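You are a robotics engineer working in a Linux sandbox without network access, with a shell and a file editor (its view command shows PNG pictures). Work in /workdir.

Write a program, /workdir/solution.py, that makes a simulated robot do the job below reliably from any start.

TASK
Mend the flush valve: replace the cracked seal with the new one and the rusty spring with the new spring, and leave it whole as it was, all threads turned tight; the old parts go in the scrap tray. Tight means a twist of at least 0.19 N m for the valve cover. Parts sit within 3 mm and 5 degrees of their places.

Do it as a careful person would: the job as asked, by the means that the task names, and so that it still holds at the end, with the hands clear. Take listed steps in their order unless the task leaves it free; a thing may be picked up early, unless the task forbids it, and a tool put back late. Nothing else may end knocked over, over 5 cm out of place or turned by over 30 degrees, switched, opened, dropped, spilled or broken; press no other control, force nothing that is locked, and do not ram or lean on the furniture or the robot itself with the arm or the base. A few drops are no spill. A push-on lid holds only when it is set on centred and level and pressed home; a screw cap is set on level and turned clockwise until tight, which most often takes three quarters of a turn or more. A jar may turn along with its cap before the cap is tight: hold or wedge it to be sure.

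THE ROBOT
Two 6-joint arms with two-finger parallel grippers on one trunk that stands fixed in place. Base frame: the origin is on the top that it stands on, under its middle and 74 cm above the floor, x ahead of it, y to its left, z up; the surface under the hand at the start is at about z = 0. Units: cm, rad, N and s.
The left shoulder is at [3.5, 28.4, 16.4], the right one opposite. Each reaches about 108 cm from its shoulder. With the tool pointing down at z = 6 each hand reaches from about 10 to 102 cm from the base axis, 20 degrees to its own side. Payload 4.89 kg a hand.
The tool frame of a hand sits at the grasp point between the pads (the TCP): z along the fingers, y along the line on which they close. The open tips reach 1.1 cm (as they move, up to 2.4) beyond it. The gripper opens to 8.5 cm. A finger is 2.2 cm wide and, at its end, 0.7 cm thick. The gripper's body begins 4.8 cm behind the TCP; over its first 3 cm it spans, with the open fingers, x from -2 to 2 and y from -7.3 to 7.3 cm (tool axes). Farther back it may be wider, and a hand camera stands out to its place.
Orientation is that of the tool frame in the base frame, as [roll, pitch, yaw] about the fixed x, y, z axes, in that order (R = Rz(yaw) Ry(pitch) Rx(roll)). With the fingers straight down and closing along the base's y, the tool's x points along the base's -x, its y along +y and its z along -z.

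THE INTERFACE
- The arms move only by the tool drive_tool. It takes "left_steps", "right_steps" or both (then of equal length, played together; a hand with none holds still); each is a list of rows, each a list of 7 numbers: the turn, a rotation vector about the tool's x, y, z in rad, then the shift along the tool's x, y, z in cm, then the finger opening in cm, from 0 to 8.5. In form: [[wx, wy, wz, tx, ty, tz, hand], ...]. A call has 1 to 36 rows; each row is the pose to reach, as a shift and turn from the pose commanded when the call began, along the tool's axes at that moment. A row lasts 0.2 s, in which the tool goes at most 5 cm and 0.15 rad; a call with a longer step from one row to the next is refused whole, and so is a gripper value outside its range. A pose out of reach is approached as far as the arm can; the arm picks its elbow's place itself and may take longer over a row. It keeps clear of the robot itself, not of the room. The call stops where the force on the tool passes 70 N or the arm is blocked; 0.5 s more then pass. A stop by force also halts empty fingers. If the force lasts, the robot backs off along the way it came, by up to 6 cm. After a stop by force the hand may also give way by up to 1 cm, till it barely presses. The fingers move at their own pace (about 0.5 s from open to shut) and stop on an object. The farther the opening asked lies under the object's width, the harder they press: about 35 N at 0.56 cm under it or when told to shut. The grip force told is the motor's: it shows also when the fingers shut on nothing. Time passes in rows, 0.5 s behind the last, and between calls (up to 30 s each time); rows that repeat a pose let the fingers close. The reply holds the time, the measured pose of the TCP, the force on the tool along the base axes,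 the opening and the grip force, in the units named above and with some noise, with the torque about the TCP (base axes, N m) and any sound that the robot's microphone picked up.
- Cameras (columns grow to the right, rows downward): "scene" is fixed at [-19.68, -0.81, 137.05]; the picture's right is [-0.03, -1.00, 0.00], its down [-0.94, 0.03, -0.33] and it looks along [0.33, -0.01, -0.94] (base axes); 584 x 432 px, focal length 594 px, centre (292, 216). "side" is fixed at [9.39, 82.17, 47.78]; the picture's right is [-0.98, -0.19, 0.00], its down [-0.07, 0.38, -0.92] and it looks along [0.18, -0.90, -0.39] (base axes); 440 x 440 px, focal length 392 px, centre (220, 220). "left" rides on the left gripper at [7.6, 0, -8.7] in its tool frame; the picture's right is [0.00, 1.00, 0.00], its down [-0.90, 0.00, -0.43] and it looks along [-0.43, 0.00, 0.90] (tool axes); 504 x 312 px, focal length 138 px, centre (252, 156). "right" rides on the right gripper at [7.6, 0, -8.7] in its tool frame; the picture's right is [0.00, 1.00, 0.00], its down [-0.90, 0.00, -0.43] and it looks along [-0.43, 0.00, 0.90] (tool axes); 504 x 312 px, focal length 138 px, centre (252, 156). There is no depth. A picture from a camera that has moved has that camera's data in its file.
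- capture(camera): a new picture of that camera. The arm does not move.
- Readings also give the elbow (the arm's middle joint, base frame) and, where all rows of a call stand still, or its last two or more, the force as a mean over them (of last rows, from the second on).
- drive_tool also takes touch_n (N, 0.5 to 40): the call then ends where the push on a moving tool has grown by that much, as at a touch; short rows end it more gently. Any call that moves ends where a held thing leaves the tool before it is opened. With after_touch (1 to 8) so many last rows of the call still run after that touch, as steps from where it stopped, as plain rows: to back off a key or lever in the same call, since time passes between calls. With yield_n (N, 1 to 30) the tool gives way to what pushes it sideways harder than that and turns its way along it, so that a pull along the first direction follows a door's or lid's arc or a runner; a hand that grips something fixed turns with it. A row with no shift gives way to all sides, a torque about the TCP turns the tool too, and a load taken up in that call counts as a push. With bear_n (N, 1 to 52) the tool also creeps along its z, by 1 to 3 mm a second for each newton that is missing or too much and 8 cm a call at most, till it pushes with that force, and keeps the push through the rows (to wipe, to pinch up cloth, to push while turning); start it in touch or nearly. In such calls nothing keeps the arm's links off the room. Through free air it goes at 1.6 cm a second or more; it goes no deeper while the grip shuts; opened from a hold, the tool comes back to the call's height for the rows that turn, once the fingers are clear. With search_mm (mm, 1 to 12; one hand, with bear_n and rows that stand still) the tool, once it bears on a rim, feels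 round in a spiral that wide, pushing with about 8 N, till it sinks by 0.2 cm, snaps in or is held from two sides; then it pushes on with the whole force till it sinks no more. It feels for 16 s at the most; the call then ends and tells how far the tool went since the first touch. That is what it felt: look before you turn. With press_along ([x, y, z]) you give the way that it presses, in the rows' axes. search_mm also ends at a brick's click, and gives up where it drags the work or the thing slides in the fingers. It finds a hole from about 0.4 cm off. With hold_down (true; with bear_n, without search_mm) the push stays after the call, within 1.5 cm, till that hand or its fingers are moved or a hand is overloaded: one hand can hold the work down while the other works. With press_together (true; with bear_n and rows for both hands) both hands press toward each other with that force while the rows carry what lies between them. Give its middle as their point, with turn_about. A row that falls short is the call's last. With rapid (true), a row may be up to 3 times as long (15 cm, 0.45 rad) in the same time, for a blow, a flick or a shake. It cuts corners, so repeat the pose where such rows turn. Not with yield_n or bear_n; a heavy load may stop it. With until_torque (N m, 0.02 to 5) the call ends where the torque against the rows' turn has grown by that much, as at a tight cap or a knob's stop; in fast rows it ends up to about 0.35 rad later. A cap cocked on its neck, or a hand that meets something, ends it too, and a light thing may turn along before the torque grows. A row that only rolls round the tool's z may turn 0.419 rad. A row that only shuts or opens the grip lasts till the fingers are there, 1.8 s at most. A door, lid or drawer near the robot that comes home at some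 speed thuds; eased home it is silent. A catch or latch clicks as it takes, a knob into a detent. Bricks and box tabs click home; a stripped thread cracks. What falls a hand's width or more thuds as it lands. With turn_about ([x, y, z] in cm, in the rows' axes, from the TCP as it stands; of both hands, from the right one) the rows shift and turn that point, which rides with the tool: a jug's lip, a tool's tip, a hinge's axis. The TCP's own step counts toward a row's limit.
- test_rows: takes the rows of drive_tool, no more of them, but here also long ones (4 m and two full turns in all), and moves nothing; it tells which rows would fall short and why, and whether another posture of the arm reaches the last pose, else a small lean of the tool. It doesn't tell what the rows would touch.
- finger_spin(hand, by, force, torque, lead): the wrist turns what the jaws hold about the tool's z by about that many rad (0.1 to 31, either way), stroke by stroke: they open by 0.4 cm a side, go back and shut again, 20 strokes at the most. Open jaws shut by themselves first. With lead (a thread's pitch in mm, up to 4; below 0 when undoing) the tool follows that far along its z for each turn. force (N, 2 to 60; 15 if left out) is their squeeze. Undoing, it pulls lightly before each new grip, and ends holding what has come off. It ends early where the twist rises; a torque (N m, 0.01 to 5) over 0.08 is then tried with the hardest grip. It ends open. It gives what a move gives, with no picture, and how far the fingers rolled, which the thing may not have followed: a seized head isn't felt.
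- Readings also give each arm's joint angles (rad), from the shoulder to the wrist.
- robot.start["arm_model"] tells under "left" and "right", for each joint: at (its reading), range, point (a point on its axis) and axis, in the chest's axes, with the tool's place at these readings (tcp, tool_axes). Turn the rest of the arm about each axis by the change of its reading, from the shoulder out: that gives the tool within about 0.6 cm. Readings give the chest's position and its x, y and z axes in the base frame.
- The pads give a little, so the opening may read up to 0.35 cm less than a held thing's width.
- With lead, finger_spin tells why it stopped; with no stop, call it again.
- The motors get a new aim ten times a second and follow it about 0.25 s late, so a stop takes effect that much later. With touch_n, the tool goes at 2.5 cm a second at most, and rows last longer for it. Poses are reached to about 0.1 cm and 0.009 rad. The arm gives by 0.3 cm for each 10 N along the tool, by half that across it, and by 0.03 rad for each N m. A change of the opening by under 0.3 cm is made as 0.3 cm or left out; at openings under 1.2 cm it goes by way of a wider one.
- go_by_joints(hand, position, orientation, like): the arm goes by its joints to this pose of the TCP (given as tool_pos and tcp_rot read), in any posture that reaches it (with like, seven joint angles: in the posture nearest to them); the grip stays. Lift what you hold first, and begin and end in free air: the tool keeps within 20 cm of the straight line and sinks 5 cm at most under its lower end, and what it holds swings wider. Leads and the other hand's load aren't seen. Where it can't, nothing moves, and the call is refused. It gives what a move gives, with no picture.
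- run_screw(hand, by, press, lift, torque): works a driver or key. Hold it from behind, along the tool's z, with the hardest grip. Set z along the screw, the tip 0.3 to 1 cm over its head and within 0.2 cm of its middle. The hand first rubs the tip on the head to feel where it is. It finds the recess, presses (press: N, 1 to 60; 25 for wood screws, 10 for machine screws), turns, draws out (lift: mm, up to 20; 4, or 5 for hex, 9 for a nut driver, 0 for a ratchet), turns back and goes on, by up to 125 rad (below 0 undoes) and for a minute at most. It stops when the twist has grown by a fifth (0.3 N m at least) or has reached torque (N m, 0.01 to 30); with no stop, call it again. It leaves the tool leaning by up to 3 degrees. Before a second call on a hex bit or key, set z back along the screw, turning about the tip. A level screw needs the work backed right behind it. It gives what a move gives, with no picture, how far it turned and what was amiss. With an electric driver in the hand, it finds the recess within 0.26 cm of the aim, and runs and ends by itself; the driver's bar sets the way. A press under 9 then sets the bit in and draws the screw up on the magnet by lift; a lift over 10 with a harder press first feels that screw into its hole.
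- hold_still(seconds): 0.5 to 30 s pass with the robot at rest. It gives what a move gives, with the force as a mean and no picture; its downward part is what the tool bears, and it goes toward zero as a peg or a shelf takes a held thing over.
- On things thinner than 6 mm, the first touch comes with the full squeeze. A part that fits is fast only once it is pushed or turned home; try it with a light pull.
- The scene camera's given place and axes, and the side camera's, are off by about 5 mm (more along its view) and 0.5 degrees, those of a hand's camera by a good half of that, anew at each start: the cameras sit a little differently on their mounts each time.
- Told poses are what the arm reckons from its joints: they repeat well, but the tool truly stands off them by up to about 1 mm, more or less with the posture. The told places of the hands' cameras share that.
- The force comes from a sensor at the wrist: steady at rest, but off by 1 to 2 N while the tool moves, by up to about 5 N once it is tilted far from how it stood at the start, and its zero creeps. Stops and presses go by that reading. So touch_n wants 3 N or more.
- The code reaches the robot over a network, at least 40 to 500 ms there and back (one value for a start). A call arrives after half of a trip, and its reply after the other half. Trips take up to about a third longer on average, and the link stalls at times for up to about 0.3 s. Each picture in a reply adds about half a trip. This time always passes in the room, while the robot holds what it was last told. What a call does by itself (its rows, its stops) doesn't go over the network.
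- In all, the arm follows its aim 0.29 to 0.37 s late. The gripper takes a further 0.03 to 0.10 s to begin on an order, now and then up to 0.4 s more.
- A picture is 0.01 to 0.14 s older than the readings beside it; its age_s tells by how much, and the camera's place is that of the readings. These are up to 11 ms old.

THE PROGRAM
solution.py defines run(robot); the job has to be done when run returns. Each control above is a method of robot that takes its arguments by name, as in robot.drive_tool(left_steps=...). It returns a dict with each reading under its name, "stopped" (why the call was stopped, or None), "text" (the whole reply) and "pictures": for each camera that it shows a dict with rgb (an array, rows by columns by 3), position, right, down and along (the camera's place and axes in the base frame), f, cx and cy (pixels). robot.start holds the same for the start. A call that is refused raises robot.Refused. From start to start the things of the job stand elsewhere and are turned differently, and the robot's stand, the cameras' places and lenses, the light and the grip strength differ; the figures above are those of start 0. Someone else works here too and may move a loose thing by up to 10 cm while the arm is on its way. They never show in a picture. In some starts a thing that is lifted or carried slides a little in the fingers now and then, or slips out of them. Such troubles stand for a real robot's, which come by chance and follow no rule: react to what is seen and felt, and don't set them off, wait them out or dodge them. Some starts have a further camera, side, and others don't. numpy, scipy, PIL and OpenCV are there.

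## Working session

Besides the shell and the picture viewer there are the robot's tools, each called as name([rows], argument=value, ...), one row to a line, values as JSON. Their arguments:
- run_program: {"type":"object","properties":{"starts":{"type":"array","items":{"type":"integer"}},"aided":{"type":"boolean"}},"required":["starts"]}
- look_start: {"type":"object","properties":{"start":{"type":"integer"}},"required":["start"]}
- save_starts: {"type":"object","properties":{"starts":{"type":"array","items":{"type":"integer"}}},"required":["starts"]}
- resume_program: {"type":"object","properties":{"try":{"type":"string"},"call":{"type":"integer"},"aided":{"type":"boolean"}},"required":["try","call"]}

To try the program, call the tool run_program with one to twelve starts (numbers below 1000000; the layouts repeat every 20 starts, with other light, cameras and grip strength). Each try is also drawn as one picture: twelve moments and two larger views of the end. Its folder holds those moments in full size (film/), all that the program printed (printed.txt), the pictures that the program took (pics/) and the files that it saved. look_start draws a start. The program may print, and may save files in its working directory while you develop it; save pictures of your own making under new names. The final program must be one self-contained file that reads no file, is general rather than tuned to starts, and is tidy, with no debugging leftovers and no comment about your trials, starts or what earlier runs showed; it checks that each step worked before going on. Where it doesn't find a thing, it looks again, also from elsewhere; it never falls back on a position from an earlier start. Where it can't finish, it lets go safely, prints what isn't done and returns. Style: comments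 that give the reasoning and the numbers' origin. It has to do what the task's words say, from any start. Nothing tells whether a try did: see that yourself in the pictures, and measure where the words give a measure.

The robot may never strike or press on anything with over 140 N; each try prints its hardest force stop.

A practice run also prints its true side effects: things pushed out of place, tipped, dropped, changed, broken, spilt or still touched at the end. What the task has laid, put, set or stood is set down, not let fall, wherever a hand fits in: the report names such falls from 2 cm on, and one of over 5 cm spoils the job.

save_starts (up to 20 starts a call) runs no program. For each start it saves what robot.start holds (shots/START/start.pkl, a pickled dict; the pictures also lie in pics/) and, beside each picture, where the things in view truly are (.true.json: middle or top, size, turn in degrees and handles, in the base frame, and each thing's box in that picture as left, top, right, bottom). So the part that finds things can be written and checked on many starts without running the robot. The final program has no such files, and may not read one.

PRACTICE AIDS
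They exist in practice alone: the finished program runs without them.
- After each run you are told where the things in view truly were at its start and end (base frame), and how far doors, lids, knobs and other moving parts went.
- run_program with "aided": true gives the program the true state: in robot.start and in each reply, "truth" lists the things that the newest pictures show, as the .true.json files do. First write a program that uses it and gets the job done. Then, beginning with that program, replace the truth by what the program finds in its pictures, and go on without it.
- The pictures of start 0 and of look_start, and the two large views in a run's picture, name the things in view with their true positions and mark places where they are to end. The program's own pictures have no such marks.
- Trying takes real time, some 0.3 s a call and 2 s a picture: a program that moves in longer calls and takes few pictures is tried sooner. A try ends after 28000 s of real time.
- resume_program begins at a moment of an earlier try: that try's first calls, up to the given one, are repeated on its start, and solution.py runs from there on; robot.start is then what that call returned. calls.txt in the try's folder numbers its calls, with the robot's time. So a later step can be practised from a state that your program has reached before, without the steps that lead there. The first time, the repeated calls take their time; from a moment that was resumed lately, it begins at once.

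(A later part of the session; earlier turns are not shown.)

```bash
        self.bench.approach(self.arm, choices, WIDE, self.bench.solids())
        return self.arm.look()

    def sweep(self):
        """Pictures from high over one part of the bench after another."""
        for point in ((25, 0), (28, -20), (28, 20), (45, 0), (40, -38), (40, 38), (12, -14), (12, 14)):
            try:
                yield self.look_down(point, 42)
            except NoWay:
                continue

    def survey(self):
        """Find valve, tray, leaflet and new parts, and choose the arm."""
        bench, pictures = self.bench, self.robot.start["pictures"]
        views = [View(pictures["scene"])] + [arm.view(pictures[arm.side]) for arm in (self.arm, self.idle)]
        bench.leaflet = find_leaflet(views)
        bench.valve = find_rectangle(views, navy, PLATE, [30, 0, PLATE[2]], 55)
        bench.tray = find_rectangle(views, orange, TRAY, [30, 0, TRAY[2] / 2], 55)
        # The free ground is on the side away from the tray, so the arm of that side does the work.
        if bench.valve and bench.tray and bench.tray[0][1] < bench.valve[0][1]:
            self.arm, self.idle = self.idle, self.arm
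        self.rest(self.idle)
        sweep = self.sweep()
        while not (bench.valve and bench.tray):
            view = next(sweep, None)
            if view is None:
                raise GiveUp("the valve or the scrap tray is nowhere to be seen")
            bench.valve = bench.valve or find_rectangle([view], navy, PLATE, [30, 0, PLATE[2]], 55)
            bench.tray = bench.tray or find_rectangle([view], orange, TRAY, [30, 0, TRAY[2] / 2], 55)
        close = self.gauge()
        bench.leaflet = find_leaflet(views + close)
        middle, yaw = bench.valve
        ends = {side: plane(at_height(middle + side * 6.5 * heading(yaw + np.pi / 2), 5.5), 0.6, 0.3) for side in (-1, 1)}
        bench.pipe_sides = [min(ends, key=lambda side: sum(
            (mat(view.tones(ends[side])) & view.shows(ends[side])).mean() for view in views[:1] + close))]
        for part in (self.new_seal, self.new_spring):
            for place in bench.sightings(views[:1] + close, part, middle, 42)[:1]:
                part.place, part.sure = place, True
        for view in views + close:
            bench.bare |= mat(view.tones(bench.ground)) & view.shows(bench.ground)

    def roll_room(self):
        """How far the upright hand can roll from here, clockwise (below 0) and anticlockwise."""
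        arm, solids = self.arm, self.bench.solids(valve=False)
        limits = []
        for sense in (-1, 1):
            angles = sense * np.arange(0, 6, 0.1)
            clear = arm.clearance(arm.pose + angles[:, None] * ROLL, WIDE, solids) > 1
            angles = angles[np.logical_and.accumulate(clear)]
            limits.append(next((a for a in angles[::-4] if arm.reaches([arm.pose + a * ROLL])), 0.0))
        return limits

    def gauge(self):
        """Measure the valve's axis for this arm. Seen from all round it, the camera's own error cancels."""
        arm, bench = self.arm, self.bench
        over = at_height(bench.valve[0], 23.5)      # the open tips pass 3.5 cm over the button
        bench.approach(arm, [[np.r_[over, bearing, 0]] for bearing in BEARINGS], WIDE, bench.solids())
        low, high = self.roll_room()
        span = min(high - low, 1.5 * np.pi)
        views = []
        for angle in [(low + high + span) / 2] + [-span / 3] * 3:
            arm.roll(angle)
            views.append(arm.look())
        plate = find_rectangle(views, navy, PLATE, at_height(over, PLATE[2]), 14)
        if plate is None:
            raise Setback("the valve isn't where it seemed to be")
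        arm.bolts = []
        for view in views:
            yaw = arm.learn(view, *plate)
        if len(arm.bolts) < 6:
            arm.stems = None
            raise Setback("too few of the valve's bolts can be seen")
        bench.valve = arm.stems[0], yaw
        for view in views:
            view.axes, view.eye = corrected(*view.told, arm.mount)
        return views

    def leads(self, part):
        """Places to look for the part: where it was, then what ever wider looks suggest."""
        bench = self.bench
        if part.sure:
            yield part.place
        part.sure = False
        if part.place is not None:
            last = part.place
            try:
                yield from bench.sightings([self.look_down(last, 34)], part, last, 24)[:2]
            except NoWay:
                pass
        yield from bench.sightings(bench.fixed_views(), part, bench.valve[0], 55)[:3]
        for view in self.sweep():
            yield from bench.sightings([view] + bench.fixed_views()[:1], part, view.eye, 40)[:2]

    def hover(self, part, place):
        """Bring the camera 16 cm plumb over the place, turned so that the hand can go on to grip there."""
        choices = []
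        for bearing in BEARINGS:
            low = pose_for(place, part.hold, bearing, part.lean)
            look = pose_for(place + (part.height + 16) * UP, EYE, bearing, part.lean)
            choices.append([look, np.r_[low[:2], look[2:]], low])
        self.bench.approach(self.arm, choices, part.opening, self.bench.solids(part))
        return self.arm.look()

    def locate(self, part):
        """Find the part and end with the camera plumb over it. From there its outline is a true circle."""
        tried = []
        for place in self.leads(part):
            if any(apart(place, other) < 2 for other in tried):
                continue
            tried.append(place)
            for _ in range(4):
                part.place, part.sure = place, True
                view = self.hover(part, place)
                blobs = find_blobs(view, part, place, 14, self.bench.screens(part))
                if not blobs:
                    break
                offset, place = apart(blobs[0][1], place), blobs[0][1]
                if offset < 1.0:
                    top, clear = find_circle(view, at_height(place, part.height), self.radii(part), 0.6)
                    print(f"  sees the {part.name} at {np.round(top[:2], 2)}, doubt {blobs[0][0]:.2f} clear {clear:.2f}")
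                    self.bench.review(view)
                    part.place, part.sure = at_height(top, 0), True
                    return
            part.sure = False
        raise GiveUp(f"the {part.name} is nowhere to be seen")

    @staticmethod
    def radii(part):
        return np.r_[part.bore / 2 + np.array([-0.08, 0]), part.width / 2 + np.array([-0.24, -0.16, -0.08, 0, 0.08])]

    # Taking parts

    def go_over_stem(self, part):
        """Bring the hand over the stem, turned so that it can go down to the part's seat."""
        arm = self.arm
        hold = arm.hold if arm.load else part.hold
        choices = [[pose_for(arm.stem(part, z), hold, bearing, part.lean) for z in (OVER_STEM + 1.5 * (not arm.load), part.seat)]
                   for bearing in BEARINGS]
        return self.bench.approach(arm, choices, part.opening, self.bench.solids(valve=False))[0][3]

    def take_off(self, part):
        """Lift the topmost part off the stem."""
        arm = self.arm
        bearing = self.go_over_stem(part)
        if part.lean:
            view = arm.look()
            arm.learn(view, *self.bench.valve)
            self.bench.review(view)
        low = pose_for(arm.stem(part, part.seat), part.hold, bearing, part.lean)
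        if arm.move(low, step=BRISK, touch_n=6):
            raise Setback(f"the hand met something on its way down to the {part.name}")
        if part is self.cover:
            self.unscrew()
        else:
            arm.grip(part, arm.in_tool(arm.stem(part, part.seat)) * [1, 0, 1])
        if part is self.button:
            arm.plumb((1.2, 0.3))       # a push fit: the arm's give makes this up to 40 N
        if arm.plumb((OVER_STEM - arm.load_place()[2], BRISK), touch_n=15):
            raise Setback(f"the {part.name} sticks on the stem")

    def unscrew(self):
        """Undo the cover stroke by stroke, rising with its thread, till a light pull lifts it."""
        arm, cover = self.arm, self.cover
        back, ahead = self.roll_room()
        stroke, undone = ahead - back, 0.0
        for _ in range(12):
            arm.roll(back)
            arm.grip(cover, cover.hold)
            rise = min(PITCH * stroke / (2 * np.pi), max(THREAD - undone, 0))
            arm.roll(stroke, rise)
            undone += PITCH * stroke / (2 * np.pi)
            if undone > THREAD:
                level = arm.pose[2]
                if not arm.plumb((0.8, 0.2), touch_n=10):       # its weight is 2.4 N
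                    return
                arm.plumb((level - arm.pose[2], BRISK))
            arm.release("stem")
            back = -stroke
        raise Setback("the valve cover doesn't come off")

    def pick_up(self, part):
        """Take the part from the bench."""
        arm = self.arm
        self.locate(part)
        low = pose_for(part.place, part.hold, arm.pose[3], part.lean)
        above = low + (min(part.height, 3.7) + 0.8) * RISE      # fingertips just over its top
        arm.move(np.r_[low[:2], arm.pose[2], low[3:]], above)
        if arm.move(low, step=0.35, touch_n=4):
            raise Setback(f"the hand met something on its way down to the {part.name}")
        arm.grip(part, arm.in_tool(part.place) * [1, 0, 1])

    # Putting parts down

    def lower_onto(self, floor):
        """Lower the held part till it rests, and check that it does so at the floor's height."""
        arm = self.arm
        if not arm.plumb((floor + 0.6 - arm.load_place()[2], BRISK), (-1.2, GENTLE), touch_n=3.5):
            raise Setback(f"the {arm.load.name} found nothing to rest on")
        print(f"  rests at {arm.load_place()[2] - floor:.2f}")
        if arm.load_place()[2] > floor + 0.8:
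            raise Setback(f"something is in the way under the {arm.load.name}")

    def park(self):
        """Stand the held part on a bare spot of the bench."""
        arm, part = self.arm, self.arm.load
        for place in self.bench.parking_places(arm, part):
            choices = [[pose_for(place + z * UP, arm.hold, bearing, part.lean) for z in (3, 0)] for bearing in BEARINGS]
            try:
                self.bench.approach(arm, choices, part.opening, self.bench.solids())
            except NoWay:
                continue
            self.lower_onto(0)
            arm.release("bench")
            part.place[2] = 0
            return
        raise NoWay(f"there is no room for the {part.name}")

    def find_tray(self):
        """Look at the tray again on the way to it, since it is loose and may have been moved."""
        arm, bench = self.arm, self.bench
        # From 10 cm short of it, so that the fingers don't hide it.
        choices = [[pose_for(at_height(bench.tray[0] - 10 * heading(bearing), 26), EYE, bearing, arm.pose[4])]
                   for bearing in BEARINGS]
        bench.approach(arm, choices, arm.opening, bench.solids())
        view = arm.look()
        tray = find_rectangle([view], orange, TRAY, at_height(bench.tray[0], 0.8 * TRAY[2]), 24)
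        tray = tray or find_rectangle([view] + bench.fixed_views(), orange, TRAY, [30, 0, TRAY[2] / 2], 55)
        if tray is None:
            raise Setback("the scrap tray can't be seen")
        bench.tray = tray

    def scrap(self):
        """Set the held part down in the tray, where the fingers have most room to open."""
        arm, part = self.arm, self.arm.load
        self.find_tray()
        middle, yaw = self.bench.tray
        opening = arm.load_width + 1.0
        choices = [[pose_for(at_height(middle + along * heading(yaw), z), arm.hold, yaw + bearing, part.lean)
                    for z in (TRAY[2] + 1, TRAY_FLOOR)] for along in (-3.3, -2, 2, 3.3) for bearing in BEARINGS[::2]]
        self.bench.approach(arm, choices, opening, self.bench.solids())
        self.lower_onto(TRAY_FLOOR)
        arm.release("tray", opening)

    def over_tip(self, part, shift=np.zeros(3)):
        arm = self.arm
        arm.move(pose_for(arm.stem(part, STEM_TOP + 0.5) + shift, arm.hold, arm.pose[3], part.lean))

    def fit_ring(self):
        """Thread the held ring on the stem and lead it down to its seat."""
        arm, part = self.arm, self.arm.load
        top = arm.load_place() + part.height * UP
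        seen, clear = find_circle(arm.look(), top, self.radii(part), 0.7)
        print(f"  in the hand {np.round(turned(seen - top, -arm.pose[3])[:2], 2)} clear {clear:.2f}")
        if clear > 0.3:
            arm.hold = arm.in_tool(seen - part.height * UP)
        self.over_tip(part)
        if arm.plumb((-1.1, 0.15), touch_n=4):
            raise Setback(f"the {part.name} doesn't go on the stem")
        touched = arm.plumb((part.seat + 0.5 - arm.load_place()[2], BRISK), (-1.0, GENTLE), touch_n=5)
        print(f"  seated at {arm.load_place()[2] - part.seat:.2f} {touched}")
        if not touched or arm.load_place()[2] > part.seat + 0.3:
            raise Setback(f"the {part.name} doesn't reach its seat")
        arm.release("stem")

    def fit_cover(self):
        """Set the cover on its thread and turn it clockwise till it is tight."""
        arm, cover = self.arm, self.cover
        ahead, back = self.roll_room()
        arm.roll(back)
        self.over_tip(cover)
        start = cover.seat + THREAD
        arm.plumb((start + 2.8 - arm.load_place()[2], BRISK), (-3.3, 0.2), touch_n=6)
        print(f"  cover rests at {arm.load_place()[2]:.2f}")
        if arm.load_place()[2] > start + 0.25:
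            raise Setback("the valve cover doesn't go down on its thread")
        stroke = back - ahead
        for _ in range(12):
            tight = arm.roll(-stroke, bear_n=5, until_torque=TIGHT)
            print(f"  cover at {arm.load_place()[2]:.2f} twist {arm.read('torque')} {tight}")
            arm.release("stem")
            if tight:
                return
            arm.roll(stroke)
            arm.grip(cover, cover.hold)
        raise Setback("the valve cover doesn't get tight")

    def fit_button(self):
        """Press the button home on the stem's tip and try it with a light pull."""
        arm, button = self.arm, self.button
        self.over_tip(button)
        arm.plumb((-2.0, GENTLE), touch_n=4)
        print(f"  button touches at {arm.load_place()[2]:.2f}", arm.reply.get("heard"))
        arm.plumb((-1.8, GENTLE), touch_n=26)
        print(f"  button pressed to {arm.load_place()[2]:.2f}", arm.reply.get("heard"), arm.read("wrist_force"))
        arm.release("stem")

    # The whole

    def transfer(self, part, goal):
        """Bring one part to the bench, the tray or the stem, trying again after each setback."""
        for _ in range(4):
            try:
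                if self.arm.stems is None:
                    self.gauge()
                if part.where == "stem":
                    self.take_off(part)
                elif part.where != "hand":
                    self.pick_up(part)
                if goal == "bench":
                    self.park()
                elif goal == "tray":
                    self.scrap()
                else:
                    self.go_over_stem(part)
                    {self.cover: self.fit_cover, self.button: self.fit_button}.get(part, self.fit_ring)()
                    self.arm.plumb((STEM_TOP + 5 - self.arm.pose[2], FAST))
                return
            except Setback as setback:
                print(f"Setback: {setback}.")
                self.recover(setback)
        raise GiveUp(f"the {part.name} can't be brought to the {goal}")

    def recover(self, setback):
        """Get to a state from which the step can be begun again: hand empty and clear."""
        arm = self.arm
        if isinstance(setback, Slipped):
            part, place = arm.load, arm.load_place()
            on_stem = apart(place, self.bench.valve[0]) < 0.6 and place[2] < STEM_TOP
            arm.release("stem" if on_stem else "bench")
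            part.place[2], part.sure = 0, False
        if apart(arm.pose, self.bench.valve[0]) < 3:
            low = arm.load_place()[2] if arm.load else arm.pose[2] - 4
            arm.plumb((max(OVER_STEM - low, 0), BRISK), touch_n=20)
        else:
            arm.plumb((3, FAST))
        if arm.load:
            self.park()
        if isinstance(setback, NoWay):
            self.change_arms()

    def mend(self):
        self.survey()
        for part, goal in self.steps:
            self.transfer(part, goal)
            self.done += 1
            print(f"{self.arm.reply['time_s']:.0f} s: the {part.name} is {'in' if goal == 'tray' else 'on'} the {goal}.")
        self.rest(self.arm)


def run(robot):
    job = Job(robot)
    try:
        job.mend()
        print("The valve is mended.")
    except (GiveUp, Setback) as reason:
        print(f"Giving up: {reason}.")
EOF
cat > dev/wrap.py <<'EOF'


# ---- development wrapper: logging and watchdog only
import time as _t, pickle as _pk, sys as _sys, signal as _sg, traceback as _tb, builtins as _bi
cv2.setNumThreads(1)
_LOG=[]; _T0=_t.time(); _LIMIT=2400; _sg.alarm(_LIMIT+200); _out=open('log.txt','w')
def print(*a): _bi.print(f'[{len(_LOG)}]',*a,file=_out,flush=True)
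class _Spy:
    def __init__(s,r): s.r=r; s.start=r.start; s.Refused=r.Refused
    def __getattr__(s,n):
        f=getattr(s.r,n)
        def call(**kw):
            if _t.time()-_T0>_LIMIT: raise RuntimeError('watchdog')
            t=_t.time(); o=f(**kw)
            st=[x.name for x in _tb.extract_stack()[:-1] if x.filename.endswith('solution.py') and x.name not in('run','mend','<genexpr>','send')]
            e={k:v for k,v in o.items() if k not in('text','pictures')}
            e['pictures']={c:dict(p,rgb=cv2.imencode('.png',p['rgb'])[1]) for c,p in o['pictures'].items()}
            _LOG.append(dict(n=n,kw=kw,o=e,st=st,t=t-_T0,dt=_t.time()-t))
            s.truth=o.pop('truth',None) or getattr(s,'__dict__').get('truth')
            return o
        return call
_run=run
def run(robot):
    try: _run(_Spy(robot))
    except BaseException: print(_tb.format_exc()); _bi.print('CRASH')
    finally:
        _pk.dump((robot.start,_LOG),open('log.pkl','wb')); _bi.print('real',round(_t.time()-_T0),'cpu',round(_t.process_time()),open('log.txt').read().splitlines()[-1:])
EOF
cat > dev/fake.py <<'EOF'
# A kinematic stand-in for the robot, to catch slips in the planning code without spending simulator time.
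import pickle,json,time,sys,glob
exec(''.join(open(f).read() for f in sorted(glob.glob('src/*.py'))))
class Fake:
    class Refused(Exception): pass
    def __init__(s,k):
        s.start=pickle.load(open(f'shots/{k}/start.pkl','rb')); s.o={a:b for a,b in s.start.items()}; s.n=0
    def drive_tool(s,**kw):
        side='left' if 'left_steps' in kw else 'right'; rows=np.array(kw[side+'_steps']); assert len(rows)<=36
        d=np.diff(np.vstack([np.zeros(7),rows]),axis=0); assert np.linalg.norm(d[:,3:6],axis=1).max()<=5
        Rs=Rotation.from_rotvec(np.vstack([np.zeros(3),rows[:,:3]])); w=(Rs[:-1].inv()*Rs[1:]).as_rotvec()
        assert np.linalg.norm(w,axis=1).max()<=(0.419 if abs(w[:,:2]).max()<1e-6 else 0.15)
        R=Rotation.from_euler('xyz',s.o[side+'_tcp_rot']); o=dict(s.o)
        o[side+'_tool_pos']=s.o[side+'_tool_pos']+R.apply(rows[-1,3:6]); o[side+'_tcp_rot']=(R*Rs[-1]).as_euler('xyz')
        o[side+'_finger_gap']=rows[-1,6]+0.8; o['time_s']+=0.2*len(rows)+0.7; s.n+=1
        fn=[sys._getframe(i).f_code.co_name for i in range(1,6)]
        o['stopped']='touch' if ('lower_onto' in fn or kw.get('touch_n')==5 or 'until_torque' in kw) else None
        s.o=o; return o
    def test_rows(s,**kw): assert len(list(kw.values())[0])<=36; return dict(text='')
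if __name__=='__main__':
  for k in map(int,sys.argv[1:]):
    T={t['name']:t for t in json.load(open(f'shots/{k}/pics/000_scene.true.json'))['things']}
    r=Fake(k); j=Job(r); b=j.bench; t0=time.time()
    V=[View(r.start['pictures']['scene'])]+[a.view(r.start['pictures'][a.side]) for a in(j.arm,j.idle)]
    b.leaflet=find_leaflet(V); b.valve=(at_height(T['valve cover']['centre'],0),np.pi/2); b.tray=(at_height(T['scrap']['top'],0),np.pi/2); b.pipe_sides=[-1 if k!=16 else 1]
    for v in V: b.bare|=mat(v.tones(b.ground))&v.shows(b.ground)
    for p in(j.new_seal,j.new_spring): p.place=at_height(T[p.name]['centre'],0); p.sure=True
    for a in(j.arm,j.idle): a.stems=(b.valve[0],)*2
    if k==16: j.arm,j.idle=j.idle,j.arm
    Arm.look=lambda s:V[0]; Arm.learn=lambda *a:None; Bench.review=lambda *a:None
    Job.survey=lambda s:s.rest(s.idle); Job.locate=lambda s,p:s.hover(p,p.place) and None
    find_rectangle=lambda *a:b.tray; find_circle=lambda v,g,*a:(g,1)
    msgs=[]; _p=print; print=lambda *a:msgs.append(str(a[0]))
    parks=[]; rel=Arm.release
    def rr(s,w,*a):
        if w=='bench': parks.append(np.round(s.load_place()[:2]).astype(int).tolist())
        rel(s,w,*a)
    Arm.release=rr
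    try: j.mend()
    except (GiveUp,Setback) as e: msgs.append('Setback GIVEUP '+str(e))
    Arm.release=rel; print=_p
    print(k,j.done,'t',round(r.o['time_s']),'calls',r.n,'cpu',round(time.time()-t0),parks,[m for m in msgs if 'Setback' in m])
EOF
python3 dev/fake.py $(seq 0 19)
```

```text
0 4 t 120 calls 47 cpu 1 [[19, -14], [40, 22], [15, 13]] ['Setback: the right arm finds no clear way.', 'Setback GIVEUP the right arm finds no clear way']
1 14 t 352 calls 140 cpu 2 [[22, -19], [33, -27], [20, 8], [34, 7], [13, -13]] []
2 14 t 347 calls 140 cpu 2 [[18, -2], [9, -14], [33, -3], [26, -29], [34, -37]] []
3 14 t 373 calls 141 cpu 2 [[27, 2], [34, -43], [18, 3], [31, -21], [6, -14]] []
4 4 t 120 calls 47 cpu 1 [[15, -14], [37, -17], [15, 13]] ['Setback: the right arm finds no clear way.', 'Setback GIVEUP the right arm finds no clear way']
5 4 t 120 calls 47 cpu 1 [[19, -14], [34, -12], [28, 12]] ['Setback: the right arm finds no clear way.', 'Setback GIVEUP the right arm finds no clear way']
6 4 t 122 calls 47 cpu 1 [[29, 7], [34, -26], [16, 8]] ['Setback: the right arm finds no clear way.', 'Setback GIVEUP the right arm finds no clear way']
7 14 t 357 calls 140 cpu 2 [[18, 3], [40, 0], [27, 3], [34, -22], [11, -13]] []
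8 4 t 120 calls 47 cpu 1 [[29, 12], [35, -15], [15, 13]] ['Setback: the right arm finds no clear way.', 'Setback GIVEUP the right arm finds no clear way']
9 14 t 350 calls 140 cpu 2 [[18, -2], [38, -39], [33, -3], [11, -13], [39, -26]] []
10 10 t 268 calls 106 cpu 2 [[24, -19], [37, -21], [20, 8], [34, 7], [14, 15]] ['Setback: the right arm finds no clear way.', 'Setback: the left arm finds no clear way.', 'Setback: the right arm finds no clear way.', 'Setback: the left arm finds no clear way.', "Setback GIVEUP the new spring can't be brought to the stem"]
11 14 t 350 calls 140 cpu 2 [[17, 8], [41, -23], [33, 7], [14, -15], [14, 17]] []
12 14 t 348 calls 140 cpu 2 [[24, -9], [12, 19], [27, 18], [33, -10], [14, -11]] []
13 14 t 355 calls 140 cpu 2 [[29, -22], [37, -40], [28, 2], [19, 3], [6, -14]] []
14 14 t 352 calls 140 cpu 2 [[29, -7], [27, -21], [28, 17], [19, 18], [35, 14]] []
15 4 t 121 calls 47 cpu 1 [[24, 17], [14, -15], [15, 18]] ['Setback: the right arm finds no clear way.', 'Setback GIVEUP the right arm finds no clear way']
16 14 t 347 calls 140 cpu 2 [[39, 2], [41, 16], [30, -8], [17, -7], [17, 17]] []
17 14 t 349 calls 140 cpu 2 [[14, 11], [32, -21], [33, 12], [24, 13], [13, -9]] []
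18 14 t 354 calls 140 cpu 2 [[18, -2], [9, -14], [31, -28], [34, -3], [41, 6]] []
19 14 t 351 calls 140 cpu 2 [[29, -3], [28, -32], [20, -2], [36, -9], [38, 1]] []
```

```bash
cd /workdir; ls; ls src dev runs; wc -l src/*.py dev/*.py
```

```text
dev
pics
runs
shots
solution.py
src
start0
dev:
a1.py
a2.py
base.py
e1.py
e2.py
e3.py
e4.py
e5.py
e6.py
fake.py
mont.py
t1.py
t2.py
wrap.py

runs:
002_start1
003_start1
004_start1
005_start1
006_start1
007_start1
008_start1
009_start0
009_start10
009_start15
009_start16

src:
a_head.py
b_vision.py
c_arm.py
d_job.py
  142 src/a_head.py
  218 src/b_vision.py
  239 src/c_arm.py
  549 src/d_job.py
   43 dev/a1.py
   28 dev/a2.py
   55 dev/base.py
   18 dev/e1.py
   13 dev/e2.py
   13 dev/e3.py
   12 dev/e4.py
   29 dev/e5.py
   20 dev/e6.py
   42 dev/fake.py
   17 dev/mont.py
   22 dev/t1.py
   12 dev/t2.py
   27 dev/wrap.py
 1499 total
```

```bash
cd /workdir; cat src/a_head.py src/b_vision.py
```

```text
"""Mend the flush valve: strip it, scrap the old seal and spring, and build it up with the new ones.

The valve is a stack on one upright stem. From below, as its leaflet draws it: seal, piston,
strainer, spring, spring retainer, a screwed cover and a pushed-on button. The stem is longer than
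the fingers, so the rings are held with the hand leaning, which also puts the hand's camera right
over their bore. Cover and button are held from straight above, to be turned and pressed.

Units are cm, rad, N and s, in the base frame. A pose is (x, y, z, bearing, lean) of the TCP: the
bearing is the side that the hand's camera is on, the lean tips the fingers toward that side.
"""
import cv2
import numpy as np
from scipy.optimize import least_squares
from scipy.spatial.transform import Rotation

UP = np.array([0.0, 0.0, 1.0])
RISE = np.array([0.0, 0.0, 1.0, 0.0, 0.0])
ROLL = np.array([0.0, 0.0, 0.0, 1.0, 0.0])

# Measures of the things themselves; where they stand is always found in the pictures.
PLATE = (12.0, 9.0, 0.8)            # the valve's blue foot: length, width, height
BOLTS = np.array([[a * 4.8, b * 3.3, 1.05] for a in (-1, 1) for b in (-1, 1)])  # heads, from its middle
STEM_TOP = 17.6
PITCH = 0.2                         # of the cover's thread
THREAD = 0.6                        # its length: three turns
TRAY = (14.0, 11.0, 3.0)
TRAY_FLOOR = 0.4
LEAFLET = (42.0, 15.0, 26.5)        # an A3 card that slopes at 60 degrees: width, depth, height

# The task asks for 0.19 N m; the wrist's sensor is some 0.05 N m off, so aim well above that.
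TIGHT = 0.35

# From the robot's description.
EYE = np.array([7.6, 0.0, -8.7])    # the hand's camera, in the tool's frame
WIDE = 8.5                          # full opening
PAD = 1.1                           # half a finger's width
MAX_ROWS = 36
FAST, TURN_STEP, ROLL_STEP = 4.5, 0.14, 0.41    # a row's step, each just inside its limit
BRISK = 0.5                         # the step that touch_n allows (2.5 cm/s)
GENTLE = 0.12                       # a stop comes 0.3 s late: 0.2 cm or about 6 N more at this step
LEAN = np.radians(38)               # puts the camera plumb over the fingertips: atan(8.3 / 10.6)
TIME_LIMIT = 1500                   # robot's seconds; about four times what the job needs


class Setback(Exception):
    """A step didn't work, and may be tried again."""


class Slipped(Setback):
    """The part that was held has left the fingers."""


class NoWay(Setback):
    """This arm has no clear way to where it is needed."""


class GiveUp(Exception):
    """The job can't be finished."""


# ---------------------------------------------------------------------------------- geometry

def heading(angle):
    """The level unit vector(s) at that angle from the base's x."""
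    return np.stack([np.cos(angle), np.sin(angle), np.zeros_like(angle, dtype=float)], -1)


def wrap(angle):
    return (angle + np.pi) % (2 * np.pi) - np.pi


def at_height(point, z):
    return np.array([point[0], point[1], z], float)


def apart(a, b):
    """The level distance between points."""
    return np.linalg.norm(np.asarray(a)[..., :2] - np.asarray(b)[..., :2], axis=-1)


def turned(points, yaw):
    return Rotation.from_euler("z", yaw).apply(points)


def tool_axes(pose):
    """The tool's axes, as columns, for one pose or many."""
    pose = np.asarray(pose, float)
    side, lean = heading(pose[..., 3]), pose[..., 4, None]
    x = np.cos(lean) * side + np.sin(lean) * UP
    z = np.sin(lean) * side - np.cos(lean) * UP
    return np.stack([x, np.cross(z, x), z], -1)


def pose_for(point, held_at, bearing, lean):
    """The pose that brings held_at (tool's frame) to the point."""
    pose = np.array([0, 0, 0, bearing, lean], float)
    pose[:3] = point - tool_axes(pose) @ held_at
    return pose


def between(start, end, step, turn_step):
    """Evenly spaced poses after start, up to and with end."""
    change = end - start
    count = int(np.ceil(max(np.linalg.norm(change[:3]) / step, np.linalg.norm(change[3:]) / turn_step, 1)))
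    return [start + change * k / count for k in range(1, count + 1)]


def tip_reach(gap):
    """How far the fingertips stand beyond the TCP: they swing on 5.7 cm links, 2.4 shut, 1.1 open."""
    return 2.4 - 5.7 + np.sqrt(5.7 ** 2 - (gap / 2 - 0.55) ** 2)


def plane(middle, reach, step):
    """A square, level grid of points round the middle; the first index runs along x."""
    line = np.arange(-round(reach / step), round(reach / step) + 1) * step
    x, y = np.meshgrid(line, line, indexing="ij")
    return np.stack([x, y, np.zeros_like(x)], -1) + middle


class Solid:
    """An upright box with rounded corners; with no length and width it is a cylinder."""

    def __init__(self, middle, top, radius=0.0, size=(0.0, 0.0), yaw=0.0, bottom=0.0):
        self.middle, self.half = at_height(middle, 0), np.array(size[:2]) / 2
        self.top, self.bottom, self.radius, self.yaw = top, bottom, radius, yaw

    def level_distance(self, points):
        sides = heading(np.array([self.yaw, self.yaw + np.pi / 2]))
        out = np.abs((points - self.middle) @ sides.T) - self.half
        return np.linalg.norm(np.maximum(out, 0), axis=-1) + np.minimum(out.max(-1), 0) - self.radius

    def distance(self, points):
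        level = self.level_distance(points)
        plumb = np.maximum(points[..., 2] - self.top, self.bottom - points[..., 2])
        return np.hypot(np.maximum(level, 0), np.maximum(plumb, 0)) + np.minimum(np.maximum(level, plumb), 0)

    def outline(self):
        rays = heading((np.arange(16) + 0.5) * np.pi / 8)
        ring = self.middle + turned(np.sign(rays) * [*self.half, 0] + self.radius * rays, self.yaw)
        return np.vstack([ring + self.bottom * UP, ring + self.top * UP])


# ------------------------------------------------------------------------------------ seeing
# A tone is (log red/green, log blue/green, log green), less that of the bench's green mat in the
# same picture, which takes out brightness and colour cast. Each test lies about midway between
# the tone noted beside it and the tones of the other things.

def mat(tone):
    return np.hypot(tone[..., 0], tone[..., 1]) < 0.11


def grey(tone):             # (0.22, 0.14), at any brightness
    return (np.hypot(tone[..., 0] - 0.22, tone[..., 1] - 0.14) < 0.2) & ~mat(tone)


def white(tone):            # strainer and leaflet: (0.2, 0.13, 0.45)
    return grey(tone) & (tone[..., 2] > 0.12)


def red(tone):              # new seal: (1.15, 0.05, -0.7)
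    return (tone[..., 0] > 0.6) & (tone[..., 1] > -0.12)


def orange(tone):           # tray: (0.8, -0.3, -0.1)
    return (tone[..., 0] > 0.5) & (tone[..., 1] < -0.02) & (tone[..., 1] > -tone[..., 0])


def brass(tone):            # piston: (0.43, -0.9, -0.5)
    return (tone[..., 0] > 0.15) & (tone[..., 1] < -0.3) & (tone[..., 1] < -tone[..., 0])


def rust(tone):             # old spring: (0.5, -0.07, -0.9)
    return (tone[..., 0] > 0.28) & (tone[..., 0] < 0.8) & (np.abs(tone[..., 1]) < 0.3) & (tone[..., 2] < -0.3)


def blue(tone):             # retainer: (-0.34, 0.7, -0.4)
    return (tone[..., 1] - tone[..., 0] > 0.65) & (tone[..., 2] < 0.1)


def navy(tone):             # the valve's plate: (0, 0.42, -0.4)
    return (tone[..., 1] - tone[..., 0] > 0.15) & (tone[..., 1] > 0.2) & (tone[..., 2] < -0.08)


def disc_kernel(radius):
    size = 2 * int(round(radius)) + 1
    return cv2.getStructuringElement(cv2.MORPH_ELLIPSE, (size, size))


def corrected(axes, eye, mount):
    """A camera's axes and place, given how it is turned (3) and shifted (3) on its mount."""
    return Rotation.from_rotvec(mount[:3]).as_matrix() @ axes, eye + mount[3:] @ axes


class View:
    """One picture, read by asking what it shows at points of the room."""

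    def __init__(self, picture, mount=np.zeros(6)):
        self.told = np.array([picture["right"], picture["down"], picture["along"]]), np.array(picture["position"])
        self.axes, self.eye = corrected(*self.told, mount)
        self.focal, self.centre = picture["f"], np.array([picture["cx"], picture["cy"]]) - 0.5
        # The 8 keeps the grain of dark pixels from swamping their hue.
        r, g, b = cv2.split(np.log(cv2.GaussianBlur(np.float32(picture["rgb"]), (0, 0), 0.6) + 8))
        self.tone = cv2.merge([r - g, b - g, g])
        self.covered = np.zeros(g.shape, np.uint8)
        bench = self.tones(plane([30, 0, 0], 45, 1.0)).reshape(-1, 3)
        green = bench[(bench[:, 0] < -0.04) & (bench[:, 1] < -0.04) & (bench[:, 0] + bench[:, 1] < -0.22)]
        if len(green) < 50:
            raise Setback("a picture doesn't show the bench")
        self.tone -= np.median(green, axis=0)

    def project(self, points):
        """Pixels of the points; what is behind the camera lands far outside the picture."""
        local = (points - self.eye) @ self.axes.T
        return np.clip(local[..., :2] / np.maximum(local[..., 2:], 1e-3) * self.focal + self.centre, -2e4, 2e4)

    def sample(self, image, points, outside=0.0):
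        """The image's values at a table (rows by columns by 3) of points."""
        return cv2.remap(image, np.float32(self.project(points)), None, cv2.INTER_LINEAR, borderValue=outside)

    def tones(self, points):
        return self.sample(self.tone, points)

    def shade(self, mask, outline):
        """Mark in the mask what a convex body hides, with 2 px for the picture's blur."""
        outline = outline[(outline - self.eye) @ self.axes[2] > 1]
        if len(outline) > 2:
            hull = cv2.convexHull(np.int32(np.round(self.project(outline))))
            cv2.fillConvexPoly(mask, hull, 1)
            cv2.polylines(mask, [hull], True, 1, 3)

    def shows(self, points, solids=()):
        """Which points are in the picture, and behind neither the hand nor one of the solids."""
        mask = self.covered.copy()
        for solid in solids:
            self.shade(mask, solid.outline())
        return self.sample(mask, points, outside=1) == 0

    def evidence(self, colour):
        """1 where the colour shows, -1 where the mat does, 0 where something else is in the way."""
        return (np.float32(colour(self.tone)) - mat(self.tone)) * (1 - self.covered)


def find_rectangle(views, colour, size, middle, reach):
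    """Middle and yaw of a level rectangle of that colour, at the height of middle, or None."""
    step = 0.5 if reach > 25 else 0.25
    grid = plane(middle, reach, step)
    layers = [view.sample(view.evidence(colour), grid) for view in views]
    evidence, seen = np.mean(layers, axis=0), np.float32(np.max(layers, axis=0) > 0.5)
    around = plane(np.zeros(3), np.hypot(*size[:2]) / 2 + 1.5, step)
    best, found = 0.0, None
    for yaw in np.radians(np.arange(0, 180, 5)):
        out = Solid(np.zeros(3), 0, size=size, yaw=yaw).level_distance(around)
        inside, wider = (np.float32(np.clip((edge - out) / step + 0.5, 0, 1)) for edge in (0, 1.5))
        score = cv2.filter2D(evidence, -1, 2 * inside - wider, borderType=cv2.BORDER_CONSTANT)
        # Much of it may be hidden, but a fifth has to show.
        score[cv2.filter2D(seen, -1, inside / inside.sum(), borderType=cv2.BORDER_CONSTANT) < 0.2] = 0
        if score.max() > best:
            best, found = score.max(), (at_height(grid.reshape(-1, 3)[score.argmax()], 0), yaw)
    return found


def find_leaflet(views):
    """Middle of the leaflet and the way its face rises, or None: white on the face, none round it."""
    width, depth, height = LEAFLET
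    face = [(s, w) for s in (0.07, 0.5, 0.93) for w in (-0.46, -0.23, 0, 0.23, 0.46)]
    rim = [(s, w) for s in (0.1, 0.5, 0.9) for w in (-0.55, 0.55)]
    rim += [(s, w) for s in (-0.07, 1.07) for w in (-0.4, 0, 0.4)]
    up, across = np.array(face + rim).T[:, :, None]
    weights = np.r_[np.ones(len(face)) / len(face), -0.5 * np.ones(len(rim)) / len(rim)]
    images = [cv2.GaussianBlur(view.evidence(white), (0, 0), 3) for view in views]

    def best_of(xs, ys, yaws):
        places = np.stack(np.meshgrid(xs, ys, [0.0]), -1).reshape(-1, 1, 3)
        results = []
        for yaw in yaws:
            shape = (up - 0.5) * depth * heading(yaw) + across * width * heading(yaw + np.pi / 2) + up * height * UP
            score = sum(view.sample(image, places + shape) @ weights for view, image in zip(views, images))
            results.append((score.max(), *places[score.argmax(), 0, :2], yaw))
        return max(results)

    _, x, y, yaw = best_of(np.arange(-36, 85, 3), np.arange(-66, 67, 3), np.radians(np.arange(0, 360, 12)))
    # From above it looks much the same turned round, so the finer search tries both ways.
    near = np.linspace(-1, 1, 21)
    score, x, y, yaw = best_of(x + 10 * near, y + 10 * near, np.r_[yaw + 0.35 * near, yaw + np.pi + 0.35 * near])
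    # Bare mat scores below 0, and each picture with the whole card in it adds about 1.
    return (np.array([x, y, 0]), yaw) if score > 0.5 else None


def find_bolt(view, guess):
    """The pixel of a bolt's head (1 cm across, pale on the dark plate) near the guess, or None."""
    step, reach = 0.05, 1.0
    grid = plane(guess, reach + 1.1, step)
    radius = apart(plane(np.zeros(3), 1.1, step), np.zeros(3))
    head, round_it = radius < 0.5, (radius > 0.75) & (radius < 1.05)
    tones = view.tones(grid)
    light = np.exp(tones[..., 0] + tones[..., 2])
    match = cv2.matchTemplate(light, np.float32(head / head.sum() - round_it / round_it.sum()), cv2.TM_CCORR)
    i, j = np.unravel_index(match.argmax(), match.shape)
    window = np.s_[i:i + len(radius), j:j + len(radius)]
    if match.max() < 0.2 or navy(tones[window])[round_it].mean() < 0.8 or not view.shows(grid[window])[head].all():
        return None
    weight = np.maximum(light[window] - np.median(light[window][round_it]) - 0.3 * match.max(), 0) * (radius < 0.85)
    return view.project(np.tensordot(weight, grid[window], 2) / weight.sum())


def find_circle(view, guess, radii, reach):
    """The middle of level, concentric edges near the guess, and how clear the outer ones are (0 to 1).

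    It wants the same change of tone all the way round. Each change is capped, so that a highlight
    on chrome counts for no more than a plain edge; hue counts double, being steadier than light.
    """
    step = 0.04
    margin = int(np.ceil(max(radii) / step)) + 1
    grid = plane(guess, reach + margin * step, step)
    image = cv2.GaussianBlur(view.tones(grid) * np.float32([2, 2, 1]), (0, 0), 1.2)
    slope = np.array(np.gradient(image, step, axis=(0, 1)))
    slope *= (view.shows(grid) / (np.sqrt((slope ** 2).sum((0, 3))) + 1.0))[..., None]
    size = len(grid) - 2 * margin
    rays = heading(np.arange(48) * np.pi / 24)[:, :2]
    outward = [ray[0] * slope[0] + ray[1] * slope[1] for ray in rays]
    edges = []
    for radius in radii:
        corners = margin + np.round(rays * radius / step).astype(int)
        ring = sum(out[i:i + size, j:j + size] for out, (i, j) in zip(outward, corners))
        edges.append(np.linalg.norm(ring, axis=-1) / len(rays))
    score = sum(edge ** 2 * np.sqrt(radius) for edge, radius in zip(edges, radii))
    i, j = np.unravel_index(score.argmax(), score.shape)
    clear = max(edge[i, j] for edge, radius in zip(edges, radii) if radius > 0.6 * max(radii))
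    return grid[i + margin, j + margin], clear


def find_blobs(view, part, near, reach, solids):
    """Patches on the bench that could be the part, as (doubt, place, outline), likeliest first."""
    step = 0.25 if reach > 25 else 0.125
    grid = plane(at_height(near, 0.75 * part.height), reach, step)
    tones, shown = view.tones(grid), view.shows(grid, solids)
    mask = cv2.morphologyEx(np.uint8(part.colour(tones) & shown), cv2.MORPH_CLOSE, disc_kernel(0.4 / step))
    ground = mat(tones) | navy(tones) | orange(tones)
    blobs = []
    for contour in cv2.findContours(mask, cv2.RETR_EXTERNAL, cv2.CHAIN_APPROX_SIMPLE)[0]:
        hull = cv2.convexHull(contour)
        (j, i), sides, _ = cv2.minAreaRect(hull)
        place = grid[0, 0] + np.array([i, j, 0]) * step
        # Seen at a slant, the part's side adds to its top.
        side = part.height * apart(place, view.eye) / (view.eye[2] - place[2])
        area = (cv2.contourArea(hull) + cv2.arcLength(hull, True) / 2) * step ** 2
        top = np.pi * part.width ** 2 / 4
        misfit = max(np.log(top / (area + 1e-6)), np.log((area + 1e-6) / (top + side * part.width)), 0)
        if misfit > 1.2 or max(sides) * step > 1.3 * np.hypot(part.width, part.height) + side:
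            continue
        filled = cv2.fillConvexPoly(np.zeros_like(mask), hull, 1)
        border = cv2.dilate(filled, disc_kernel(1.0 / step)) > cv2.dilate(filled, disc_kernel(0.4 / step))
        # A piece of something larger has no bare ground round it.
        alone = (ground & view.shows(grid))[border].mean()
        if alone > 0.45:
            doubt = misfit + 2 * (1 - alone) + apart(place, near) / (3 * reach)
            blobs.append((doubt, at_height(place, 0), grid[hull[:, 0, 1], hull[:, 0, 0]]))
    return sorted(blobs, key=lambda blob: blob[0])
```

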